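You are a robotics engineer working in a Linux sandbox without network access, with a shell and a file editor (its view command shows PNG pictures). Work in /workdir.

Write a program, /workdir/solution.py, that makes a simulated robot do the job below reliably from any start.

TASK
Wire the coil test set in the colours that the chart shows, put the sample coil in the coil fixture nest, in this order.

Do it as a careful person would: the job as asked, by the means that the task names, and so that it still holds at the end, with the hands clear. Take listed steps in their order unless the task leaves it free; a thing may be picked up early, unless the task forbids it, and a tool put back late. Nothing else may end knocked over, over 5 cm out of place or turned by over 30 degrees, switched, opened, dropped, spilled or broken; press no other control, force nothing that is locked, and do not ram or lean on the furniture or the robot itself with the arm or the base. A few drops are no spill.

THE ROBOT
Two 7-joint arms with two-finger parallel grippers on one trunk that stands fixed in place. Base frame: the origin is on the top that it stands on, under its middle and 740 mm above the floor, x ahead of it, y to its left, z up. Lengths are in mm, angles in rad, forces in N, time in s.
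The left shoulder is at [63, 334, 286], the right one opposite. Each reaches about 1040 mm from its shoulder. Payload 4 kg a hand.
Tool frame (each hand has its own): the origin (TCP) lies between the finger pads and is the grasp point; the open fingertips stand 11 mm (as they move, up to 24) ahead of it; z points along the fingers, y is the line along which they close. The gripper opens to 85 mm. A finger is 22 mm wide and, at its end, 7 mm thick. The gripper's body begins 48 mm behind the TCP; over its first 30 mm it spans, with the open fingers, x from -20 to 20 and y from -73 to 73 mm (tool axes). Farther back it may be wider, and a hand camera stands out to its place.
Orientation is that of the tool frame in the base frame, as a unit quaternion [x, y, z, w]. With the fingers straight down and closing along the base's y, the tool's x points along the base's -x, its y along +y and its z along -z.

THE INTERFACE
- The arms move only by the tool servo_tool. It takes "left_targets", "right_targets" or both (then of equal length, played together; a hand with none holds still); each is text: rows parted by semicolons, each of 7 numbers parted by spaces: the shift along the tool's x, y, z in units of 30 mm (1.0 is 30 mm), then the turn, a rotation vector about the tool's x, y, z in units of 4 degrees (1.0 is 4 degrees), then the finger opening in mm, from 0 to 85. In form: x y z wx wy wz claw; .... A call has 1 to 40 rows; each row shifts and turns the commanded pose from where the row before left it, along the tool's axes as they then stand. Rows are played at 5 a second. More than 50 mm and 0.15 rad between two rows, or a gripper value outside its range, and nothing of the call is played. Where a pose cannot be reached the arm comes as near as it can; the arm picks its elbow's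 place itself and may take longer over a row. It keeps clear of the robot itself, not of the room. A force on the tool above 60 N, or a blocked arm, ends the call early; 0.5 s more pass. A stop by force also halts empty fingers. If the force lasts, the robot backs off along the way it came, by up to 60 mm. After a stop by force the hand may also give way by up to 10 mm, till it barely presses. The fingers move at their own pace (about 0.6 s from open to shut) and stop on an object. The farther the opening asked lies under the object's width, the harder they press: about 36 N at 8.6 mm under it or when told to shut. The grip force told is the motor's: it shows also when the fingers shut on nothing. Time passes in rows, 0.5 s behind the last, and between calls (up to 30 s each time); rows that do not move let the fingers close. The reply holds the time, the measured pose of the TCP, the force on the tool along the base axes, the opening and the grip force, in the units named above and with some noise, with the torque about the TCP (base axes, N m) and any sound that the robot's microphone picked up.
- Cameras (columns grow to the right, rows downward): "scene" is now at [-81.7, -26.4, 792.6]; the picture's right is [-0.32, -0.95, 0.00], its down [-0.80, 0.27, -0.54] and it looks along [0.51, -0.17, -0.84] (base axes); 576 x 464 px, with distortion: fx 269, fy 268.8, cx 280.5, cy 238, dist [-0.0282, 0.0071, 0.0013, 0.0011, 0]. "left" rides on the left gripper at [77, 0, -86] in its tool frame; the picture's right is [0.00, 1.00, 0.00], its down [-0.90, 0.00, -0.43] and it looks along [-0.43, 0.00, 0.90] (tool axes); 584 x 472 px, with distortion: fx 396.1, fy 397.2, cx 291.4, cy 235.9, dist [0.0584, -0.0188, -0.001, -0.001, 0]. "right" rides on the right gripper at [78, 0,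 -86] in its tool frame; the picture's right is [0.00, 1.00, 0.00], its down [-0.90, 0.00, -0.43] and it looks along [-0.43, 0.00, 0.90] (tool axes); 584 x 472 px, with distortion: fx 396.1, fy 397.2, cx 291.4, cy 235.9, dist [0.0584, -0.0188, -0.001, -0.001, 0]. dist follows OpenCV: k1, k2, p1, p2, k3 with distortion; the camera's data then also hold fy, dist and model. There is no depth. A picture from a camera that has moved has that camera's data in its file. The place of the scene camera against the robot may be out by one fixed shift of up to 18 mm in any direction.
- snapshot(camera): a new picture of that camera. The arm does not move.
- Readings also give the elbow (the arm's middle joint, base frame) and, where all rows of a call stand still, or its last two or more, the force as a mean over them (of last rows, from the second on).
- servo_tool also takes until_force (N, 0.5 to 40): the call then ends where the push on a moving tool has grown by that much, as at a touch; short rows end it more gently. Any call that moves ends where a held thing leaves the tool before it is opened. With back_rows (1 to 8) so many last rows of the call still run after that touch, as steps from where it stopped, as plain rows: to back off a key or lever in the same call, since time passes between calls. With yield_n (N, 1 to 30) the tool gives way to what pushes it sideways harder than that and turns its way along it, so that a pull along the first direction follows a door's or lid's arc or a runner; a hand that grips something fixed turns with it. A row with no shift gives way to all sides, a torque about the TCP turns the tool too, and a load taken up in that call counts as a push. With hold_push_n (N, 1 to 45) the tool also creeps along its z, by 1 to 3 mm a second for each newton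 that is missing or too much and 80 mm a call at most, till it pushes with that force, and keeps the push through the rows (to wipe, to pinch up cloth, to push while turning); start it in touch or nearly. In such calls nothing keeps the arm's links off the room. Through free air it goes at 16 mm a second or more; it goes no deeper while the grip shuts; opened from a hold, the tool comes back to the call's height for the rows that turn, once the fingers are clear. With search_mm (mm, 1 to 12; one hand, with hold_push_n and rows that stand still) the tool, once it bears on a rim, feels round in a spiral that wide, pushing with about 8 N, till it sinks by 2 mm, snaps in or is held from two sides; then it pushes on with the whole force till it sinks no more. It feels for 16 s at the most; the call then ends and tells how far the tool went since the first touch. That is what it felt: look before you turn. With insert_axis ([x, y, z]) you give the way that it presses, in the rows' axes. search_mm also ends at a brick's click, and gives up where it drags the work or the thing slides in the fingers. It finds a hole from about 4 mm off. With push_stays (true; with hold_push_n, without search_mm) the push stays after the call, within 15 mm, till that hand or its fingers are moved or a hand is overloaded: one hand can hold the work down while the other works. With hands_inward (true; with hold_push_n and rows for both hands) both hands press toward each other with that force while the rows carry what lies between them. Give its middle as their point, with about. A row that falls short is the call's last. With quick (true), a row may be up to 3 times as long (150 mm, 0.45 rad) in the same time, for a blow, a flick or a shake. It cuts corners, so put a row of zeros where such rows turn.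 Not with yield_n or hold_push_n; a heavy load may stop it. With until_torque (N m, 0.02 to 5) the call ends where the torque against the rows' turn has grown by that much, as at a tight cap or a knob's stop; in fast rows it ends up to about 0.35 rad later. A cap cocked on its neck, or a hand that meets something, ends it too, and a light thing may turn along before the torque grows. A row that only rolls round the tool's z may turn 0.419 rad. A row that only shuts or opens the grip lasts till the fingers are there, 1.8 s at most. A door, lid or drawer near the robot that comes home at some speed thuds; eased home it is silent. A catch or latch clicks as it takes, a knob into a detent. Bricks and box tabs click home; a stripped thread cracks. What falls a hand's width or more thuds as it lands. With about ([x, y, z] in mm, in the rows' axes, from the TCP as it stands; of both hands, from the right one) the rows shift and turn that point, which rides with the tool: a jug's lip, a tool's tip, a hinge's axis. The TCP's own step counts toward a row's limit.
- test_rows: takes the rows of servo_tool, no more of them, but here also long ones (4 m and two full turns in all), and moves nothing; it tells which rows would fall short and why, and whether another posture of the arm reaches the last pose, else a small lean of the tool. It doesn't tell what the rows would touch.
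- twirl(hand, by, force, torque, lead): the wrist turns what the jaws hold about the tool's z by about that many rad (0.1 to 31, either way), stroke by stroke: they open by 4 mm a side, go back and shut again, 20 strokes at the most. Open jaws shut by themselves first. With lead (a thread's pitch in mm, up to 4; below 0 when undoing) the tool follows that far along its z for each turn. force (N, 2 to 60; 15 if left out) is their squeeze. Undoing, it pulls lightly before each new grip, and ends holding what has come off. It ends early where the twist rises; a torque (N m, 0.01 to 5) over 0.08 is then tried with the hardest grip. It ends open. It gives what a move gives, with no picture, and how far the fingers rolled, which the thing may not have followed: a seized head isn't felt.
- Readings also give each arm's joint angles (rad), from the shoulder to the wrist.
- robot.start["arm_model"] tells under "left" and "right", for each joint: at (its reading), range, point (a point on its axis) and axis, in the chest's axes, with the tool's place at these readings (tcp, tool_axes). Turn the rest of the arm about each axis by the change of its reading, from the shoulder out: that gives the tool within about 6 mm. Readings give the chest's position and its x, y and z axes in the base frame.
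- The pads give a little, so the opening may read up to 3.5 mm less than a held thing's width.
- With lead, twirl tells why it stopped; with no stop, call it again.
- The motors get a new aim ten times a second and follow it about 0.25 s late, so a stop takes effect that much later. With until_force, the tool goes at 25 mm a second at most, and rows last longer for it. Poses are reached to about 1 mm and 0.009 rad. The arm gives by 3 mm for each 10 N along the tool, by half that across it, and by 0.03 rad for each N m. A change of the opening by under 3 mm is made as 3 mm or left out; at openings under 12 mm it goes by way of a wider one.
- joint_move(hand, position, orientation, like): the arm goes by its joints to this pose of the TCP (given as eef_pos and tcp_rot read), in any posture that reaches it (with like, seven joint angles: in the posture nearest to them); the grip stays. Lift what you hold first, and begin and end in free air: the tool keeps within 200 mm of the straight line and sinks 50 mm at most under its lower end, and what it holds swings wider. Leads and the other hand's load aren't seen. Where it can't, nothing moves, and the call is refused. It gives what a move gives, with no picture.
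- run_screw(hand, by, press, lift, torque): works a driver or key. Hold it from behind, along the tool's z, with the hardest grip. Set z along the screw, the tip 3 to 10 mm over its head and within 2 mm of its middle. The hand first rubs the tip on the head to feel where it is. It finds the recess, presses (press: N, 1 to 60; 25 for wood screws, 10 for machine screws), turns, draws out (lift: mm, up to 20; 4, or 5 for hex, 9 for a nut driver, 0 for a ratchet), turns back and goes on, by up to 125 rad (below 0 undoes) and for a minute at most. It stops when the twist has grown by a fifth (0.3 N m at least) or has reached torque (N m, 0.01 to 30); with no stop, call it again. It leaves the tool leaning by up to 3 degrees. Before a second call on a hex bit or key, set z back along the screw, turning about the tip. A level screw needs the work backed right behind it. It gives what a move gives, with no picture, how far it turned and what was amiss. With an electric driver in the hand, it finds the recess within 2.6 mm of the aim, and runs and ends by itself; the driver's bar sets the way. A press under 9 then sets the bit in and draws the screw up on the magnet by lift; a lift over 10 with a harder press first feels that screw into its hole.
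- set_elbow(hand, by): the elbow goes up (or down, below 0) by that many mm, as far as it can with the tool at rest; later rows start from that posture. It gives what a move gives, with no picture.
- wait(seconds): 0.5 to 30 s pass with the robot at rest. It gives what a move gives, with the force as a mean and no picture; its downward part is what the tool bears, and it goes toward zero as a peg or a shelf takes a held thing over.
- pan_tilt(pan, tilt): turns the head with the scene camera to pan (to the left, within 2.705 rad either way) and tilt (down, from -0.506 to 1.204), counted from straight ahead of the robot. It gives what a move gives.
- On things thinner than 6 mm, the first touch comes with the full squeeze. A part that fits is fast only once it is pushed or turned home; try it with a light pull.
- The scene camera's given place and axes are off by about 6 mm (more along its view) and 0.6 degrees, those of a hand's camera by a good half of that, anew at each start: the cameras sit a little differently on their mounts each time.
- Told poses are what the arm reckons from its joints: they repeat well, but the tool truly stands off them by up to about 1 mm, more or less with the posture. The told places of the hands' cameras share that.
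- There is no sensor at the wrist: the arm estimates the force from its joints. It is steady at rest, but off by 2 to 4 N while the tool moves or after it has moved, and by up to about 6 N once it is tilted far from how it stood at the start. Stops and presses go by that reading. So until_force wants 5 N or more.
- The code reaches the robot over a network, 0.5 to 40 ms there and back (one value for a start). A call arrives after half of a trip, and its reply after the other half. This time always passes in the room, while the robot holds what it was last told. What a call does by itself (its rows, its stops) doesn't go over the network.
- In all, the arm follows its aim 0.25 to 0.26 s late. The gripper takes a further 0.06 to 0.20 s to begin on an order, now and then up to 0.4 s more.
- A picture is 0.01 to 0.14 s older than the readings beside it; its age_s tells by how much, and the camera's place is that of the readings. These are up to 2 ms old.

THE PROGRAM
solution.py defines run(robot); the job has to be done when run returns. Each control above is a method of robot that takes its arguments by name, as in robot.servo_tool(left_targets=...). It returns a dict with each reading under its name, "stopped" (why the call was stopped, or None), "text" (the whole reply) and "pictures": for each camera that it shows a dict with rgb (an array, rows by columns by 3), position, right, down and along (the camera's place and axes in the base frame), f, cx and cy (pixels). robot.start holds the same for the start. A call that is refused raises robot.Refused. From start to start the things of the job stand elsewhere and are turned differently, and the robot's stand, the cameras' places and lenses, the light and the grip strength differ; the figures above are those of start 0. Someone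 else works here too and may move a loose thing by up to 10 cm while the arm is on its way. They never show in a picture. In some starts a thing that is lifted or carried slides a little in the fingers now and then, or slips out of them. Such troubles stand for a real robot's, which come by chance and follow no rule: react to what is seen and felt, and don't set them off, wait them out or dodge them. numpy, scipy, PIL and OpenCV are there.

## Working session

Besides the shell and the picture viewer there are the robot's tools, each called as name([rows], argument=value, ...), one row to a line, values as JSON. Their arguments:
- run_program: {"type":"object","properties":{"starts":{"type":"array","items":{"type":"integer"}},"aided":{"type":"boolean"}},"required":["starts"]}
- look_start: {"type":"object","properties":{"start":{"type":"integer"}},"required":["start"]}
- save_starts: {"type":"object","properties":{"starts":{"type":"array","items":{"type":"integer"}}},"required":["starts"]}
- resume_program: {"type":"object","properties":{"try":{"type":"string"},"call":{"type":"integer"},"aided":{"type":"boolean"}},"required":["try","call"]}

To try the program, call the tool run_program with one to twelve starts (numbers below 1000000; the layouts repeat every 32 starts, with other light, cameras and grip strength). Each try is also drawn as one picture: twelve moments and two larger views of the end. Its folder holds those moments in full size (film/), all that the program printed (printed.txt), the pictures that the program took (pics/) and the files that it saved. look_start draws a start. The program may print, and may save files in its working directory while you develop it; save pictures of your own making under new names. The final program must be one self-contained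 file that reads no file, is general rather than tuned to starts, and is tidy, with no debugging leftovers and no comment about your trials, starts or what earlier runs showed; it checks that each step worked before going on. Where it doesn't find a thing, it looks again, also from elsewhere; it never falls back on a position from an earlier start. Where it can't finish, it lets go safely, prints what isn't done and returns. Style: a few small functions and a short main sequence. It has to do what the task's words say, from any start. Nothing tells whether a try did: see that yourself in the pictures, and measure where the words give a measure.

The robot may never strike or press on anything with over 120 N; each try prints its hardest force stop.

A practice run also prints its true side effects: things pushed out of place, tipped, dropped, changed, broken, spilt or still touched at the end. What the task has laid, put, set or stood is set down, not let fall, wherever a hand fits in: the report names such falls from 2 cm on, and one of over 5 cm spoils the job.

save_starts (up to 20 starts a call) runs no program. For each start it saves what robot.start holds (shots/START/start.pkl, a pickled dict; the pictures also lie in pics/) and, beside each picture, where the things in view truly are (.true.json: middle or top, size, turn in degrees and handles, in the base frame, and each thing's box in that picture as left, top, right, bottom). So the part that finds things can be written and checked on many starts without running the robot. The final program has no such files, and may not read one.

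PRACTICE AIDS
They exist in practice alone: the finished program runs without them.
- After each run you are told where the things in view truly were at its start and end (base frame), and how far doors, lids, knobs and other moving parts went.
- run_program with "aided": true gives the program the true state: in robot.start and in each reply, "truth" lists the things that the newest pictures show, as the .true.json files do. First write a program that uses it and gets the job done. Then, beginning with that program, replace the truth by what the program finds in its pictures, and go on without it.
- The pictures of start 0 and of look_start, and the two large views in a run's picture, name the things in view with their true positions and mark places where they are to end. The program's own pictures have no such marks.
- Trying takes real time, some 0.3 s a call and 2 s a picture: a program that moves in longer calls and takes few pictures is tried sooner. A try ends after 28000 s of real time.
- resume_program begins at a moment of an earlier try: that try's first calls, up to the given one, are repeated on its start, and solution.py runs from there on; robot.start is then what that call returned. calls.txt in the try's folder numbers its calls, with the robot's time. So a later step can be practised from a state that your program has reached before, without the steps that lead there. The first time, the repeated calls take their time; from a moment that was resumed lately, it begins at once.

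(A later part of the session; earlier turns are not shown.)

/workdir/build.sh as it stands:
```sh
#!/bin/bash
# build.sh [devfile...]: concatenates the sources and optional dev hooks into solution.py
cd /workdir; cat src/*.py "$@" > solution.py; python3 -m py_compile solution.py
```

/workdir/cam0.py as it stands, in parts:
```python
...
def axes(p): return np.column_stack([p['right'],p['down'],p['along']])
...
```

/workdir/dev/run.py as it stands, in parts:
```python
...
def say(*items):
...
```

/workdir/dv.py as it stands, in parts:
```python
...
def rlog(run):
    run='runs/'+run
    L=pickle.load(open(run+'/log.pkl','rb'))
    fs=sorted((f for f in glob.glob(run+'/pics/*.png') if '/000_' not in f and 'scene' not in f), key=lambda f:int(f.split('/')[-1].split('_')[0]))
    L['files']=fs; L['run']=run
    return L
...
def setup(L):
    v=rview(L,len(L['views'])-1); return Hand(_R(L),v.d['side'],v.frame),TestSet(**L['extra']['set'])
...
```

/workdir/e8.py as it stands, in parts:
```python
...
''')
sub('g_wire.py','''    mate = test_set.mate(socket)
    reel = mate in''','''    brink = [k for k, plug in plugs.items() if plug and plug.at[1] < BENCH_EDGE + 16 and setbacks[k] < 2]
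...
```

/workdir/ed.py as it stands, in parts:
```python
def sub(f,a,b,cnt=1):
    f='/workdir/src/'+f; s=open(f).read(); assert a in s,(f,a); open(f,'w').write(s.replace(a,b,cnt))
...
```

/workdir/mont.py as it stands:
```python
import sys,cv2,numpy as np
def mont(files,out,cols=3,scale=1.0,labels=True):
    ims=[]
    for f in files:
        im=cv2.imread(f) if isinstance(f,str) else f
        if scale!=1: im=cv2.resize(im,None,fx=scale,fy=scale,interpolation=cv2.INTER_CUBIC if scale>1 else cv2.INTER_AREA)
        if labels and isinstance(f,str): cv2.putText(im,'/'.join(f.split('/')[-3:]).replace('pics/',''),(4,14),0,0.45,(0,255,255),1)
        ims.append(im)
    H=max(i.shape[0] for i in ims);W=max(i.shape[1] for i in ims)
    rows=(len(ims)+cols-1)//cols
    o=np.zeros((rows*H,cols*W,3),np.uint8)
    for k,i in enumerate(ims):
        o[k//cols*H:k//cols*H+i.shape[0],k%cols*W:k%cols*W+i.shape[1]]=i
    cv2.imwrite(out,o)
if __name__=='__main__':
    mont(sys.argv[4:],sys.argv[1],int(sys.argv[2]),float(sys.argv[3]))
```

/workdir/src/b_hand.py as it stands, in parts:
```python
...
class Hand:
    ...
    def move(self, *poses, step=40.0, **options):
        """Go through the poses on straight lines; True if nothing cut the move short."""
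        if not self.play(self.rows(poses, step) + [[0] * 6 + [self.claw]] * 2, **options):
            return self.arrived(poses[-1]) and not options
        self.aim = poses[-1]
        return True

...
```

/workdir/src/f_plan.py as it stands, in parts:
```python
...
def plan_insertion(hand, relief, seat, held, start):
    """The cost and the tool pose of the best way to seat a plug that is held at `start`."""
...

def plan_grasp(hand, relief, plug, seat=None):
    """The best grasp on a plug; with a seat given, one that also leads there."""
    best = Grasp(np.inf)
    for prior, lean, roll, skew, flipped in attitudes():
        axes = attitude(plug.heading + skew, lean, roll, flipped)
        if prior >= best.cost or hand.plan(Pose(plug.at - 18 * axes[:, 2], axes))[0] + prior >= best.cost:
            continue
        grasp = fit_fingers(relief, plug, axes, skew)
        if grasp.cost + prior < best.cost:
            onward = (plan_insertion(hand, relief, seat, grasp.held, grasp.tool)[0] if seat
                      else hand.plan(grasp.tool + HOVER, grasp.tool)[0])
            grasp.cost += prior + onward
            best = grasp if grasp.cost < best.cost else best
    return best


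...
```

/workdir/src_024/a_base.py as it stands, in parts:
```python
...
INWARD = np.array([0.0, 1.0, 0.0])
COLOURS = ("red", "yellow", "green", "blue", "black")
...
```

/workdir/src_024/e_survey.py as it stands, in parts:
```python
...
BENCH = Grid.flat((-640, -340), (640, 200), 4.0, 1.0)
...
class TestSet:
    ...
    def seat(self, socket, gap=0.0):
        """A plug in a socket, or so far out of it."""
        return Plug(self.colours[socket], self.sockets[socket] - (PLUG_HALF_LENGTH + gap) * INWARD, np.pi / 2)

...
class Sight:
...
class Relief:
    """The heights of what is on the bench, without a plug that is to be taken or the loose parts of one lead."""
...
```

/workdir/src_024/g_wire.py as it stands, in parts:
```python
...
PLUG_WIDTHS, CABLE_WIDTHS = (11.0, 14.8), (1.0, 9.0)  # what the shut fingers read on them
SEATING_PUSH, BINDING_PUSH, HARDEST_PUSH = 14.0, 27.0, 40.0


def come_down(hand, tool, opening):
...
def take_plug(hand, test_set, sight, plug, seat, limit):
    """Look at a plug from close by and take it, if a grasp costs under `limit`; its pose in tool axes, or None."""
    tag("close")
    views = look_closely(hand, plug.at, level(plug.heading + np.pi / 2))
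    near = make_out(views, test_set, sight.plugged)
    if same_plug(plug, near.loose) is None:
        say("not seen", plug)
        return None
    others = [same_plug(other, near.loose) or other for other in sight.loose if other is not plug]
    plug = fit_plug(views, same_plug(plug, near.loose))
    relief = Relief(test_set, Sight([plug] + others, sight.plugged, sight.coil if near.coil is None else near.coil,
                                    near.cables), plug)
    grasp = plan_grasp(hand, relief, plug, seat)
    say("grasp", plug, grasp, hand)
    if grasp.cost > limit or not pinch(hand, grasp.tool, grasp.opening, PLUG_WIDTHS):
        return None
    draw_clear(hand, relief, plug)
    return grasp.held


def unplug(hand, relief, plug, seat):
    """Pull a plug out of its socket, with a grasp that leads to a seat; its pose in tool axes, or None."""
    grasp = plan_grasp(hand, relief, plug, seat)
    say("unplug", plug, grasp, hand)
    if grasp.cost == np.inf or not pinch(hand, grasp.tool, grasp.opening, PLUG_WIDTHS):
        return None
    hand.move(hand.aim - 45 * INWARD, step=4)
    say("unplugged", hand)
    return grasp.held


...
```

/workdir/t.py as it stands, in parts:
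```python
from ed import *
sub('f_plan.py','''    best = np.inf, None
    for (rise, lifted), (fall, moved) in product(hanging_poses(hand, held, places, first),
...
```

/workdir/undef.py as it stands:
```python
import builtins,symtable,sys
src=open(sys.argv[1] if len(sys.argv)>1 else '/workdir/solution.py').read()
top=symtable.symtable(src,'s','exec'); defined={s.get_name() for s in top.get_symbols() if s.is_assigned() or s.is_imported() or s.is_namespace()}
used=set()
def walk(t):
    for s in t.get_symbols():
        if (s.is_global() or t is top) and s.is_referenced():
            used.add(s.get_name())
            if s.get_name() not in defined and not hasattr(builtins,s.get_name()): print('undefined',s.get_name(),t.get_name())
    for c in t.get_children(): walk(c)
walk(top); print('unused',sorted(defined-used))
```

```bash
cd /workdir && python3 - <<'E'
from ed import *
sub('f_plan.py','''def plan_grasp(hand, relief, plug, seat=None):
    """The best grasp on a plug; with a seat given, one that also leads there."""''','''def plan_grasp(hand, relief, plug, seat=None, pull=0.0):
    """The best grasp on a plug; with a seat given, one that also leads there after a pull away from the sockets."""''')
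sub('f_plan.py',"plan_insertion(hand, relief, seat, grasp.held, grasp.tool)[0] if seat","plan_insertion(hand, relief, seat, grasp.held, grasp.tool - pull * INWARD)[0] if seat")
sub('g_wire.py',"""    grasp = plan_grasp(hand, relief, plug, seat)
    say("unplug\"""","""    grasp = plan_grasp(hand, relief, plug, seat, PULL + 5)
    say("unplug\"""")
sub('g_wire.py',"hand.move(hand.aim - 45 * INWARD, step=4)","hand.move(hand.aim - PULL * INWARD, step=4)")
sub('g_wire.py',"SEATING_PUSH, BINDING_PUSH, HARDEST_PUSH = 14.0, 27.0, 40.0\n","SEATING_PUSH, BINDING_PUSH, HARDEST_PUSH = 14.0, 27.0, 40.0\nPULL = 42.0  # how far a plug is drawn to get it out of its socket\n")
E
grep -n "PIN_LENGTH" src/*.py | head -3
./build.sh dev/log.py dev/run.py; cat > ub2.py <<'E'
from dv import *
np.set_printoptions(suppress=True,precision=2,linewidth=200)
for n in (128,129,130,131,133,136,137,138,140,141,153):
    L=rlog('024_start%d'%n); hand,ts=setup(L)
    out=[]
    for sock in (0,1,8,9):
        plug=replace(ts.seat(sock),colour='red')
        relief=Relief(ts,Sight([],{},None,{c:np.zeros(BENCH.shape,bool) for c in COLOURS}))
        g=plan_grasp(hand,relief,plug,ts.seat(sock),PULL+5)
        out.append((sock,round(float(g.cost),1),g.tool and round(float(plan_insertion(hand,relief,ts.seat(sock),g.held,g.tool-PULL*INWARD)[0]),1)))
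    print(n,out)
E
sed -n 1,120p src/e_survey.py
```

```text
src/d_sight.py:5:PLUG_HALF_WIDTH, PLUG_HALF_LENGTH, PIN_LENGTH = 6.5, 16.0, 16.0
src/f_plan.py:7:STAND_OFF = PIN_LENGTH + 9  # from this far out a plug feels for its socket


# ---------------------------------------------------------------- what is on the bench

BENCH = Grid.flat((-640, -340), (640, 200), 4.0, 1.0)
STANDING, LYING = (Grid.flat((-620, -310), (620, 130), z, 2.0) for z in (0.0, PLUG_HALF_WIDTH))
ARM_FOOT_RADIUS, POLE_RADIUS = 52.0, 70.0
BENCH_EDGE = -280.0
WORK_MIDDLE = vec(-80, -160, 0)
WORK_AREA = vec(-400, -262, 0), vec(400, -50, 0)  # corners of the part of the bench where plugs are laid


@dataclass
class TestSet:
    sockets: np.ndarray
    colours: list  # what the chart asks for at each socket
    nest: np.ndarray
    posts: list  # the places and radii of the robot's own parts that stand on the bench

    @property
    def cases(self):
        """Two corners of the box round the row of instruments."""
        return vec(self.sockets[0, 0] - 47, -0.5, 0), vec(self.sockets[-1, 0] + 47, 400, CASE_TOP)

    def seat(self, socket, gap=0.0):
        """A plug in a socket, or so far out of it."""
        return Plug(self.colours[socket], self.sockets[socket] - (PLUG_HALF_LENGTH + gap) * INWARD, np.pi / 2)

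    def pair(self, colour):
        """The two sockets of a lead, the one farther from the middle first."""
        return sorted((k for k, wanted in enumerate(self.colours) if wanted == colour),
                      key=lambda k: -abs(self.sockets[k, 0] - WORK_MIDDLE[0]))

    def under_loops(self, colours, point):
        """Whether a point is inside or under the loop that one of some leads makes once it is wired."""
        spans = (np.sort(self.sockets[self.pair(colour), 0]) for colour in colours)
        return any(left - 25 < point[0] < right + 25 and point[1] > (right - left) / 3 - 300 for left, right in spans)


@dataclass
class Sight:
    loose: list  # plugs that lie on the bench
    plugged: dict  # socket: the plug that sits in it
    coil: np.ndarray
    cables: dict  # colour: mask on BENCH

    @property
    def plugs(self):
        return self.loose + list(self.plugged.values())

    def with_ends_in(self, count):
        """The colours of the leads that have so many plugs in sockets."""
        return [colour for colour in COLOURS if sum(plug.colour == colour for plug in self.plugged.values()) == count]

    def unplugged(self, plug):
        return replace(self, plugged={socket: other for socket, other in self.plugged.items() if other is not plug})


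def study_test_set(hand):
    """Find the sockets and the nest, and read the chart."""
    sockets = find_sockets(hand)
    colours, nest, middle = None, None, vec(sockets[4:8, 0].mean(), FIXTURE_HALF_DEPTH, NEST_FLOOR)
    for x, y, z, lean in ((-50, -90, 220, 65), (-30, -130, 220, 65), (-70, -50, 240, 65), (0, -90, 260, 55)):
        if colours is None and hand.travel(Pose(vec(x, y, z), attitude(np.pi / 2, np.radians(lean)))):
            colours = chart_colours(hand.look())
    for height in (190, 240, 300):
        view = hand.look_from(middle + height * UP, middle, (60, 90, 120)) if nest is None else None
        nest = nest if view is None else fit_nest(view, middle)
    if colours is None or nest is None:
        raise Unfinished("the chart wasn't read" if colours is None else "the nest wasn't found")
    foot, pole = hand.frame.inverse()([hand.foot, np.zeros(3)])
    return TestSet(sockets, colours, nest, [(foot, ARM_FOOT_RADIUS), (pole, POLE_RADIUS)])


def plug_hull(plug, margin=0.0):
    half = PLUG_HALF_WIDTH + margin
    return plug.pose(lattice((-PLUG_HALF_LENGTH - margin, PLUG_HALF_LENGTH + margin), (-half, half), (-half, half)))


def views_of_socket(views, test_set, socket):
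    """The pictures that show the place of a socket's plug."""
    return [view for view in views if view.sees(test_set.seat(socket).at - np.outer((0, 12, 30), INWARD)).all()]


def spot_plugged(views, test_set, sockets):
    """The plugs that sit in some of the given sockets, fully or in part."""
    plugged, gaps = {}, np.arange(-2.0, 15.0)
    for socket in sockets:
        places = np.array([test_set.seat(socket, gap).at for gap in gaps])
        scores = [seated_likeness(view, test_set.colours[socket], places)
                  for view in views_of_socket(views, test_set, socket)]
        if not scores or np.mean(scores, axis=0).max() > 0.45:
            plugged[socket] = test_set.seat(socket)
    return plugged


def measure_gap(views, test_set, socket):
    """How far a socket's plug stands out from its seat; infinite if no plug is seen there."""
    gaps, views = np.arange(-2.0, 15.0), views_of_socket(views, test_set, socket)
    scores = [np.mean([edge_contrast(view, test_set.seat(socket, gap), 0.3) for view in views] or 0) for gap in gaps]
    return gaps[np.argmax(scores)] if max(scores) > 0.2 else np.inf


def cable_masks(views):
    """Where the leads of each colour lie, without the wide green of the floor."""
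    cables, points = {}, BENCH.points()
    for colour in COLOURS:
        inks = [np.zeros(BENCH.shape)] + [view.sample(view.inks[colour], points) for view in views]
        cables[colour] = np.any([(ink > 0.6) & (cv2.blur(ink, (35, 35)) < 0.45) for ink in inks], axis=0)
    return cables


def make_out(views, test_set, used):
    """What some pictures from above show, given the sockets that a plug was brought to."""
    views = [view.without(view.box(*test_set.cases)) for view in views]
    likeness, coil = max((spot_coil(view, STANDING) for view in views), key=lambda pair: pair[0], default=(0, None))
    if likeness < 0.55:
        coil = next((at for at in (spot_winding(view, STANDING) for view in views) if at is not None), None)
    if coil is not None:
        views = [view.without(view.outline(coil_hull(coil, 8))) for view in views]
```

```bash
cd /workdir && python3 ub2.py; sed -n 120,260p src/e_survey.py
```

```text
128 [(0, 3.4, 1.1), (1, 1.9, 1.0), (8, 0.0, 0.0), (9, 0.0, 0.0)]
129 [(0, 1.4, 0.6), (1, 1.0, 0.3), (8, 0.6, 0.5), (9, 1.4, 1.2)]
130 [(0, 3.3, 1.1), (1, 1.9, 1.0), (8, 0.0, 0.0), (9, 0.0, 0.0)]
131 [(0, 3.4, 1.1), (1, 2.0, 1.1), (8, 0.0, 0.0), (9, 0.0, 0.0)]
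133 [(0, 3.4, 1.4), (1, 1.9, 1.0), (8, 0.0, 0.0), (9, 0.0, 0.0)]
136 [(0, 3.4, 1.1), (1, 1.9, 1.1), (8, 0.0, 0.0), (9, 0.0, 0.0)]
137 [(0, 3.4, 1.1), (1, 1.9, 1.1), (8, 0.0, 0.0), (9, 0.0, 0.0)]
138 [(0, 3.4, 1.1), (1, 1.9, 1.0), (8, 0.0, 0.0), (9, 0.0, 0.0)]
140 [(0, 3.3, 1.1), (1, 1.9, 1.0), (8, 0.0, 0.0), (9, 0.0, 0.0)]
141 [(0, 3.4, 1.1), (1, 1.9, 1.0), (8, 0.0, 0.0), (9, 0.0, 0.0)]
153 [(0, 1.5, 0.7), (1, 1.0, 0.3), (8, 0.6, 0.5), (9, 1.4, 0.5)]
        views = [view.without(view.outline(coil_hull(coil, 8))) for view in views]
    plugged, loose = spot_plugged(views, test_set, used), []
    views = [view.without(np.any([view.hidden] + [view.outline(plug_hull(plug, 2)) for plug in plugged.values()], 0))
             for view in views]
    for plug in sorted((plug for view in views for plug in spot_plugs(view, LYING)), key=lambda plug: -plug.score):
        same = [other for other in loose + list(plugged.values()) if other.colour == plug.colour]
        apart = all(norm(plug.at - post) > radius for post, radius in test_set.posts)
        if apart and len(same) < 2 and all(norm(plug.at - other.at) > 20 for other in same):
            loose.append(plug)
    return Sight(loose, plugged, coil, cable_masks(views))


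def cable_ink(sight, colour):
    return cv2.GaussianBlur(np.float32(grown(sight.cables[colour], 3)), (0, 0), 1.5)


def trace_cable(sight, plug):
    """Points 5 mm apart from a plug's middle along its cable, as far as that can be followed."""
    ink, heading = cable_ink(sight, plug.colour), plug.heading + np.pi
    track = list(plug.pose(lattice(range(0, -26, -5), (0,), (0,))))
    kinks, bends = lattice(np.linspace(-0.3, 0.3, 13), np.linspace(-0.15, 0.15, 9)).T[..., None]
    turns = kinks + bends * np.arange(8)
    while len(track) < 105:
        arcs = track[-1] + np.cumsum(5 * np.stack([np.cos(heading + turns), np.sin(heading + turns), 0 * turns], -1), 1)
        scores = ink[BENCH.cells(arcs)].mean(-1) - (kinks ** 2 + 4 * bends ** 2)[:, 0]
        best = np.argmax(scores)
        if scores[best] < 0.2:
            break
        track.append(arcs[best, 0])
        heading += turns[best, 0]
    return np.array(track) * (1, 1, 0)


def cable_tracks(sight, colour):
    """The course of a loose lead from each end; where no plug is seen, as found from its straightest piece."""
    tracks = [trace_cable(sight, plug) for plug in sight.loose if plug.colour == colour]
    points = BENCH.points()[sight.cables[colour]][::20]
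    points = points[(np.abs(points[:, 0]) < 400) & (points[:, 1] > BENCH_EDGE + 10) & (points[:, 1] < -10)]
    if tracks or not len(points):
        return tracks
    headings = np.radians(range(0, 180, 5))
    pieces = points[:, None, None] + [np.outer(range(-50, 51, 5), level(heading)) for heading in headings]
    scores = cable_ink(sight, colour)[BENCH.cells(pieces)].mean(-1)
    point, way = np.unravel_index(np.argmax(scores), scores.shape)
    back, forth = (trace_cable(sight, Plug(colour, points[point], headings[way] + half)) for half in (0, np.pi))
    return [np.vstack([first[::-1], second[1:]]) for first, second in ((back, forth), (forth, back))]


def survey(hand, test_set, used):
    """Look the bench over from above, and again from elsewhere while something is missing."""
    stops = [(-300, -130), (0, -130), (300, -130)]
    stops = stops if hand.aim.at[0] < 0 else stops[::-1]
    stops += [(450, -50), (-450, -50), (430, -220), (-430, -220), (140, -60), (-170, -60), (0, -240)]
    views = []
    hand.grip(OPEN)
    for count, (x, y) in enumerate(stops, 1):
        view = hand.look_from(vec(x, y, 420), vec(x, y, 0), range(0, 360, 90 if count <= 3 else 30))
        views += [view] if view else []
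        if count in (3, 5, 7, len(stops)):
            sight = make_out(views, test_set, used)
            if len(sight.plugs) == SOCKET_COUNT and sight.coil is not None:
                break
    return sight


def standing_out(hand, test_set):
    """The sockets whose plugs don't look fully seated from close by."""
    stops = np.linspace(test_set.sockets[0, 0] - 20, test_set.sockets[-1, 0] + 20, 6)
    views = [hand.look_from(vec(x, -60, 230), vec(x, -25, 30), range(0, 360, 90)) for x in stops]
    views = [view.without(view.box(*test_set.cases)) for view in views if view]
    say("gaps", [float(measure_gap(views, test_set, socket)) for socket in range(SOCKET_COUNT)])
    return {socket for socket in range(SOCKET_COUNT) if measure_gap(views, test_set, socket) > 2.5}


def look_closely(hand, point, across, distance=200.0):
    """Pictures of a point from above, from either side of it."""
    views = [hand.look_from(point + distance * UP + side * across, point) for side in (0.27 * distance, -0.27 * distance)]
    return [view for view in views if view]


class Relief:
    """The heights of what is on the bench, without a plug that is to be taken or the loose parts of one lead."""

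    def __init__(self, test_set, sight, target=None, without=None):
        self.heights = np.zeros(BENCH.shape, np.float32)
        self.add_cables({colour: mask for colour, mask in sight.cables.items() if colour != without}, sight, target)
        for plug in sight.plugs:
            if plug is not target and (plug.colour != without or plug not in sight.loose):
                self.add(plug_hull(plug, 1.0), plug.at[2] + PLUG_HALF_WIDTH)
                self.add(plug.pose(lattice((-28, 33), (-3, 3), (0,))), plug.at[2] + 3)
        low, high = test_set.cases
        self.add(lattice((low[0] - 2, high[0] + 2), (low[1] - 2, high[1]), (0,)), CASE_TOP + 2)
        if sight.coil is not None:
            self.add(sight.coil + circle(COIL_RADIUS + 12, 0), COIL_HEIGHT + 5)
        for post, radius in test_set.posts:
            self.add(post + circle(radius + 8, 0), 400.0)

    @staticmethod
    def patch(points):
        mask = np.zeros(BENCH.shape, np.uint8)
        return cv2.fillConvexPoly(mask, cv2.convexHull(np.int32(BENCH.cells(points)[::-1]).T.copy()), 1) > 0

    def add(self, points, height):
        mask = self.patch(points)
        self.heights[mask] = np.maximum(self.heights[mask], height)

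    def add_cables(self, cables, sight, target):
        for colour, mask in cables.items():
            shadows = np.zeros(BENCH.shape, bool)
            for plug in sight.loose:
                if plug.colour == colour:
                    mask = mask & ~self.patch(plug_hull(plug, 9.0 if colour == "black" else 5.0))
                elif colour == "black":
                    shadows |= self.patch(plug_hull(plug, 13.0))
            if colour == "black":
                mask = ndimage.binary_propagation(opened(mask, 3) & ~shadows, mask=opened(mask, 3))
            points = BENCH.point(*np.nonzero(mask))
            heights = np.full(len(points), 2 * CABLE_RADIUS)
            for plug in sight.plugged.values():  # a cable sinks slowly from its socket
                if plug.colour == colour:
                    heights = np.maximum(heights, plug.at[2] + 8 - norm((points - plug.at)[:, :2]) / 5)
            if target:
                over = mask[BENCH.cells(target.pose(lattice(range(-14, 15), (-1, 0, 1), (0,))))].sum() > 5
                near = self.patch(plug_hull(target, 15.0))[mask]
                heights = np.maximum(heights, near * (target.at[2] + (PLUG_HALF_WIDTH if over else -5)))
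            self.heights[mask] = np.maximum(self.heights[mask], heights)

    def room(self, points):
        """How far the points can sink before one of them touches something."""
        return np.min(points[..., 2] - self.heights[BENCH.cells(points)], axis=-1)

    def clearance(self):
        """How far each spot of the work area is from anything, up to 30 mm; tall things count as wider."""
        taken = (self.heights > 0) | grown(self.heights > 35, 65) | ~self.patch(lattice(*np.transpose(WORK_AREA)))
        return np.minimum(ndimage.distance_transform_edt(~taken) * BENCH.step, 30.0)
```

```bash
cd /workdir && cat > ub3.py <<'E'
from dv import *
np.set_printoptions(suppress=True,precision=2,linewidth=200)
for n in (128,130,133,129):
    L=rlog('024_start%d'%n); hand,ts=setup(L)
    for sock in (0,1):
      for full in (0,1):
        plug=replace(ts.seat(sock),colour='red')
        relief=Relief(ts,Sight([],{k:ts.seat(k) for k in range(10) if k!=sock and full},None,{c:np.zeros(BENCH.shape,bool) for c in COLOURS}))
        for pull in (PULL+5,PULL+1,36):
            g=plan_grasp(hand,relief,plug,ts.seat(sock),pull)
            print(n,sock,full,pull,round(float(g.cost),1),g.tool and (g.tool.axes[:,2],g.tool.axes[:,1],g.opening))
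E
python3 ub3.py
```

```text
128 0 0 47.0 3.4 (array([-0.54,  0.  , -0.84]), array([-0.84,  0.  ,  0.54]), 26.0)
128 0 0 43.0 3.3 (array([-0.54,  0.  , -0.84]), array([-0.84,  0.  ,  0.54]), 26.0)
128 0 0 36 2.9 (array([-0.31,  0.  , -0.95]), array([-0.95,  0.  ,  0.31]), 26.0)
128 0 1 47.0 3.4 (array([-0.54,  0.17, -0.83]), array([-0.84,  0.  ,  0.54]), 26.0)
128 0 1 43.0 3.4 (array([-0.54,  0.17, -0.83]), array([-0.84,  0.  ,  0.54]), 26.0)
128 0 1 36 2.9 (array([-0.31,  0.  , -0.95]), array([-0.95,  0.  ,  0.31]), 26.0)
128 1 0 47.0 1.9 (array([-0.21,  0.  , -0.98]), array([-0.98,  0.  ,  0.21]), 26.0)
128 1 0 43.0 1.9 (array([-0.21,  0.  , -0.98]), array([-0.98,  0.  ,  0.21]), 26.0)
128 1 0 36 1.8 (array([-0.21,  0.  , -0.98]), array([-0.98,  0.  ,  0.21]), 26.0)
128 1 1 47.0 1.9 (array([-0.21,  0.  , -0.98]), array([-0.98,  0.  ,  0.21]), 26.0)
128 1 1 43.0 1.9 (array([-0.21,  0.  , -0.98]), array([-0.98,  0.  ,  0.21]), 26.0)
128 1 1 36 1.8 (array([-0.21,  0.  , -0.98]), array([-0.98,  0.  ,  0.21]), 26.0)
130 0 0 47.0 3.3 (array([-0.54,  0.  , -0.84]), array([-0.84,  0.  ,  0.54]), 26.0)
130 0 0 43.0 3.0 (array([-0.31,  0.  , -0.95]), array([-0.95,  0.  ,  0.31]), 26.0)
130 0 0 36 2.9 (array([-0.31,  0.  , -0.95]), array([-0.95,  0.  ,  0.31]), 26.0)
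130 0 1 47.0 3.4 (array([-0.54,  0.17, -0.83]), array([-0.84,  0.  ,  0.54]), 26.0)
130 0 1 43.0 3.0 (array([-0.31,  0.  , -0.95]), array([-0.95,  0.  ,  0.31]), 26.0)
130 0 1 36 2.9 (array([-0.31,  0.  , -0.95]), array([-0.95,  0.  ,  0.31]), 26.0)
130 1 0 47.0 1.9 (array([-0.21,  0.  , -0.98]), array([-0.98,  0.  ,  0.21]), 26.0)
130 1 0 43.0 1.9 (array([-0.21,  0.  , -0.98]), array([-0.98,  0.  ,  0.21]), 26.0)
130 1 0 36 1.8 (array([-0.21,  0.  , -0.98]), array([-0.98,  0.  ,  0.21]), 26.0)
130 1 1 47.0 1.9 (array([-0.21,  0.  , -0.98]), array([-0.98,  0.  ,  0.21]), 26.0)
130 1 1 43.0 1.9 (array([-0.21,  0.  , -0.98]), array([-0.98,  0.  ,  0.21]), 26.0)
130 1 1 36 1.8 (array([-0.21,  0.  , -0.98]), array([-0.98,  0.  ,  0.21]), 26.0)
133 0 0 47.0 3.4 (array([-0.54,  0.17, -0.83]), array([-0.84,  0.  ,  0.54]), 26.0)
133 0 0 43.0 3.4 (array([-0.54,  0.17, -0.83]), array([-0.84,  0.  ,  0.54]), 26.0)
133 0 0 36 2.9 (array([-0.31,  0.  , -0.95]), array([-0.95,  0.  ,  0.31]), 26.0)
133 0 1 47.0 3.4 (array([-0.54,  0.17, -0.83]), array([-0.84,  0.  ,  0.54]), 26.0)
133 0 1 43.0 3.4 (array([-0.54,  0.17, -0.83]), array([-0.84,  0.  ,  0.54]), 26.0)
133 0 1 36 2.9 (array([-0.31,  0.  , -0.95]), array([-0.95,  0.  ,  0.31]), 26.0)
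133 1 0 47.0 1.9 (array([-0.21,  0.  , -0.98]), array([-0.98,  0.  ,  0.21]), 26.0)
133 1 0 43.0 1.9 (array([-0.21,  0.  , -0.98]), array([-0.98,  0.  ,  0.21]), 26.0)
133 1 0 36 1.9 (array([-0.21,  0.  , -0.98]), array([-0.98,  0.  ,  0.21]), 26.0)
133 1 1 47.0 1.9 (array([-0.21,  0.  , -0.98]), array([-0.98,  0.  ,  0.21]), 26.0)
133 1 1 43.0 1.9 (array([-0.21,  0.  , -0.98]), array([-0.98,  0.  ,  0.21]), 26.0)
133 1 1 36 1.9 (array([-0.21,  0.  , -0.98]), array([-0.98,  0.  ,  0.21]), 26.0)
129 0 0 47.0 1.4 (array([-0.2 ,  0.34, -0.92]), array([-0.98,  0.  ,  0.21]), 26.0)
129 0 0 43.0 1.4 (array([-0.2 ,  0.34, -0.92]), array([-0.98,  0.  ,  0.21]), 26.0)
129 0 0 36 1.4 (array([-0.2 ,  0.34, -0.92]), array([-0.98,  0.  ,  0.21]), 26.0)
129 0 1 47.0 1.4 (array([-0.2 ,  0.34, -0.92]), array([-0.98,  0.  ,  0.21]), 26.0)
129 0 1 43.0 1.4 (array([-0.2 ,  0.34, -0.92]), array([-0.98,  0.  ,  0.21]), 26.0)
129 0 1 36 1.4 (array([-0.2 ,  0.34, -0.92]), array([-0.98,  0.  ,  0.21]), 26.0)
129 1 0 47.0 1.0 (array([-0.2 ,  0.17, -0.96]), array([-0.98,  0.  ,  0.21]), 26.0)
129 1 0 43.0 1.0 (array([-0.2 ,  0.17, -0.96]), array([-0.98,  0.  ,  0.21]), 26.0)
129 1 0 36 1.0 (array([-0.2 ,  0.17, -0.96]), array([-0.98,  0.  ,  0.21]), 26.0)
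129 1 1 47.0 1.0 (array([-0.2 ,  0.17, -0.96]), array([-0.98,  0.  ,  0.21]), 26.0)
129 1 1 43.0 1.0 (array([-0.2 ,  0.17, -0.96]), array([-0.98,  0.  ,  0.21]), 26.0)
129 1 1 36 1.0 (array([-0.2 ,  0.17, -0.96]), array([-0.98,  0.  ,  0.21]), 26.0)
```

```bash
cd /workdir && ./build.sh dev/log.py dev/run.py && python3 undef.py; cp -r src src_025
```

```text
unused []
```

```bash
cd /workdir && python3 undef.py && tail -3 solution.py && ls runs | tail -3
```

```text
unused []
        else: out.append(str(it))
    LOG['said'].append('v%d ' % len(LOG['views']) + ' '.join(out))
run = logged(run)
024_start140
024_start141
024_start153
```

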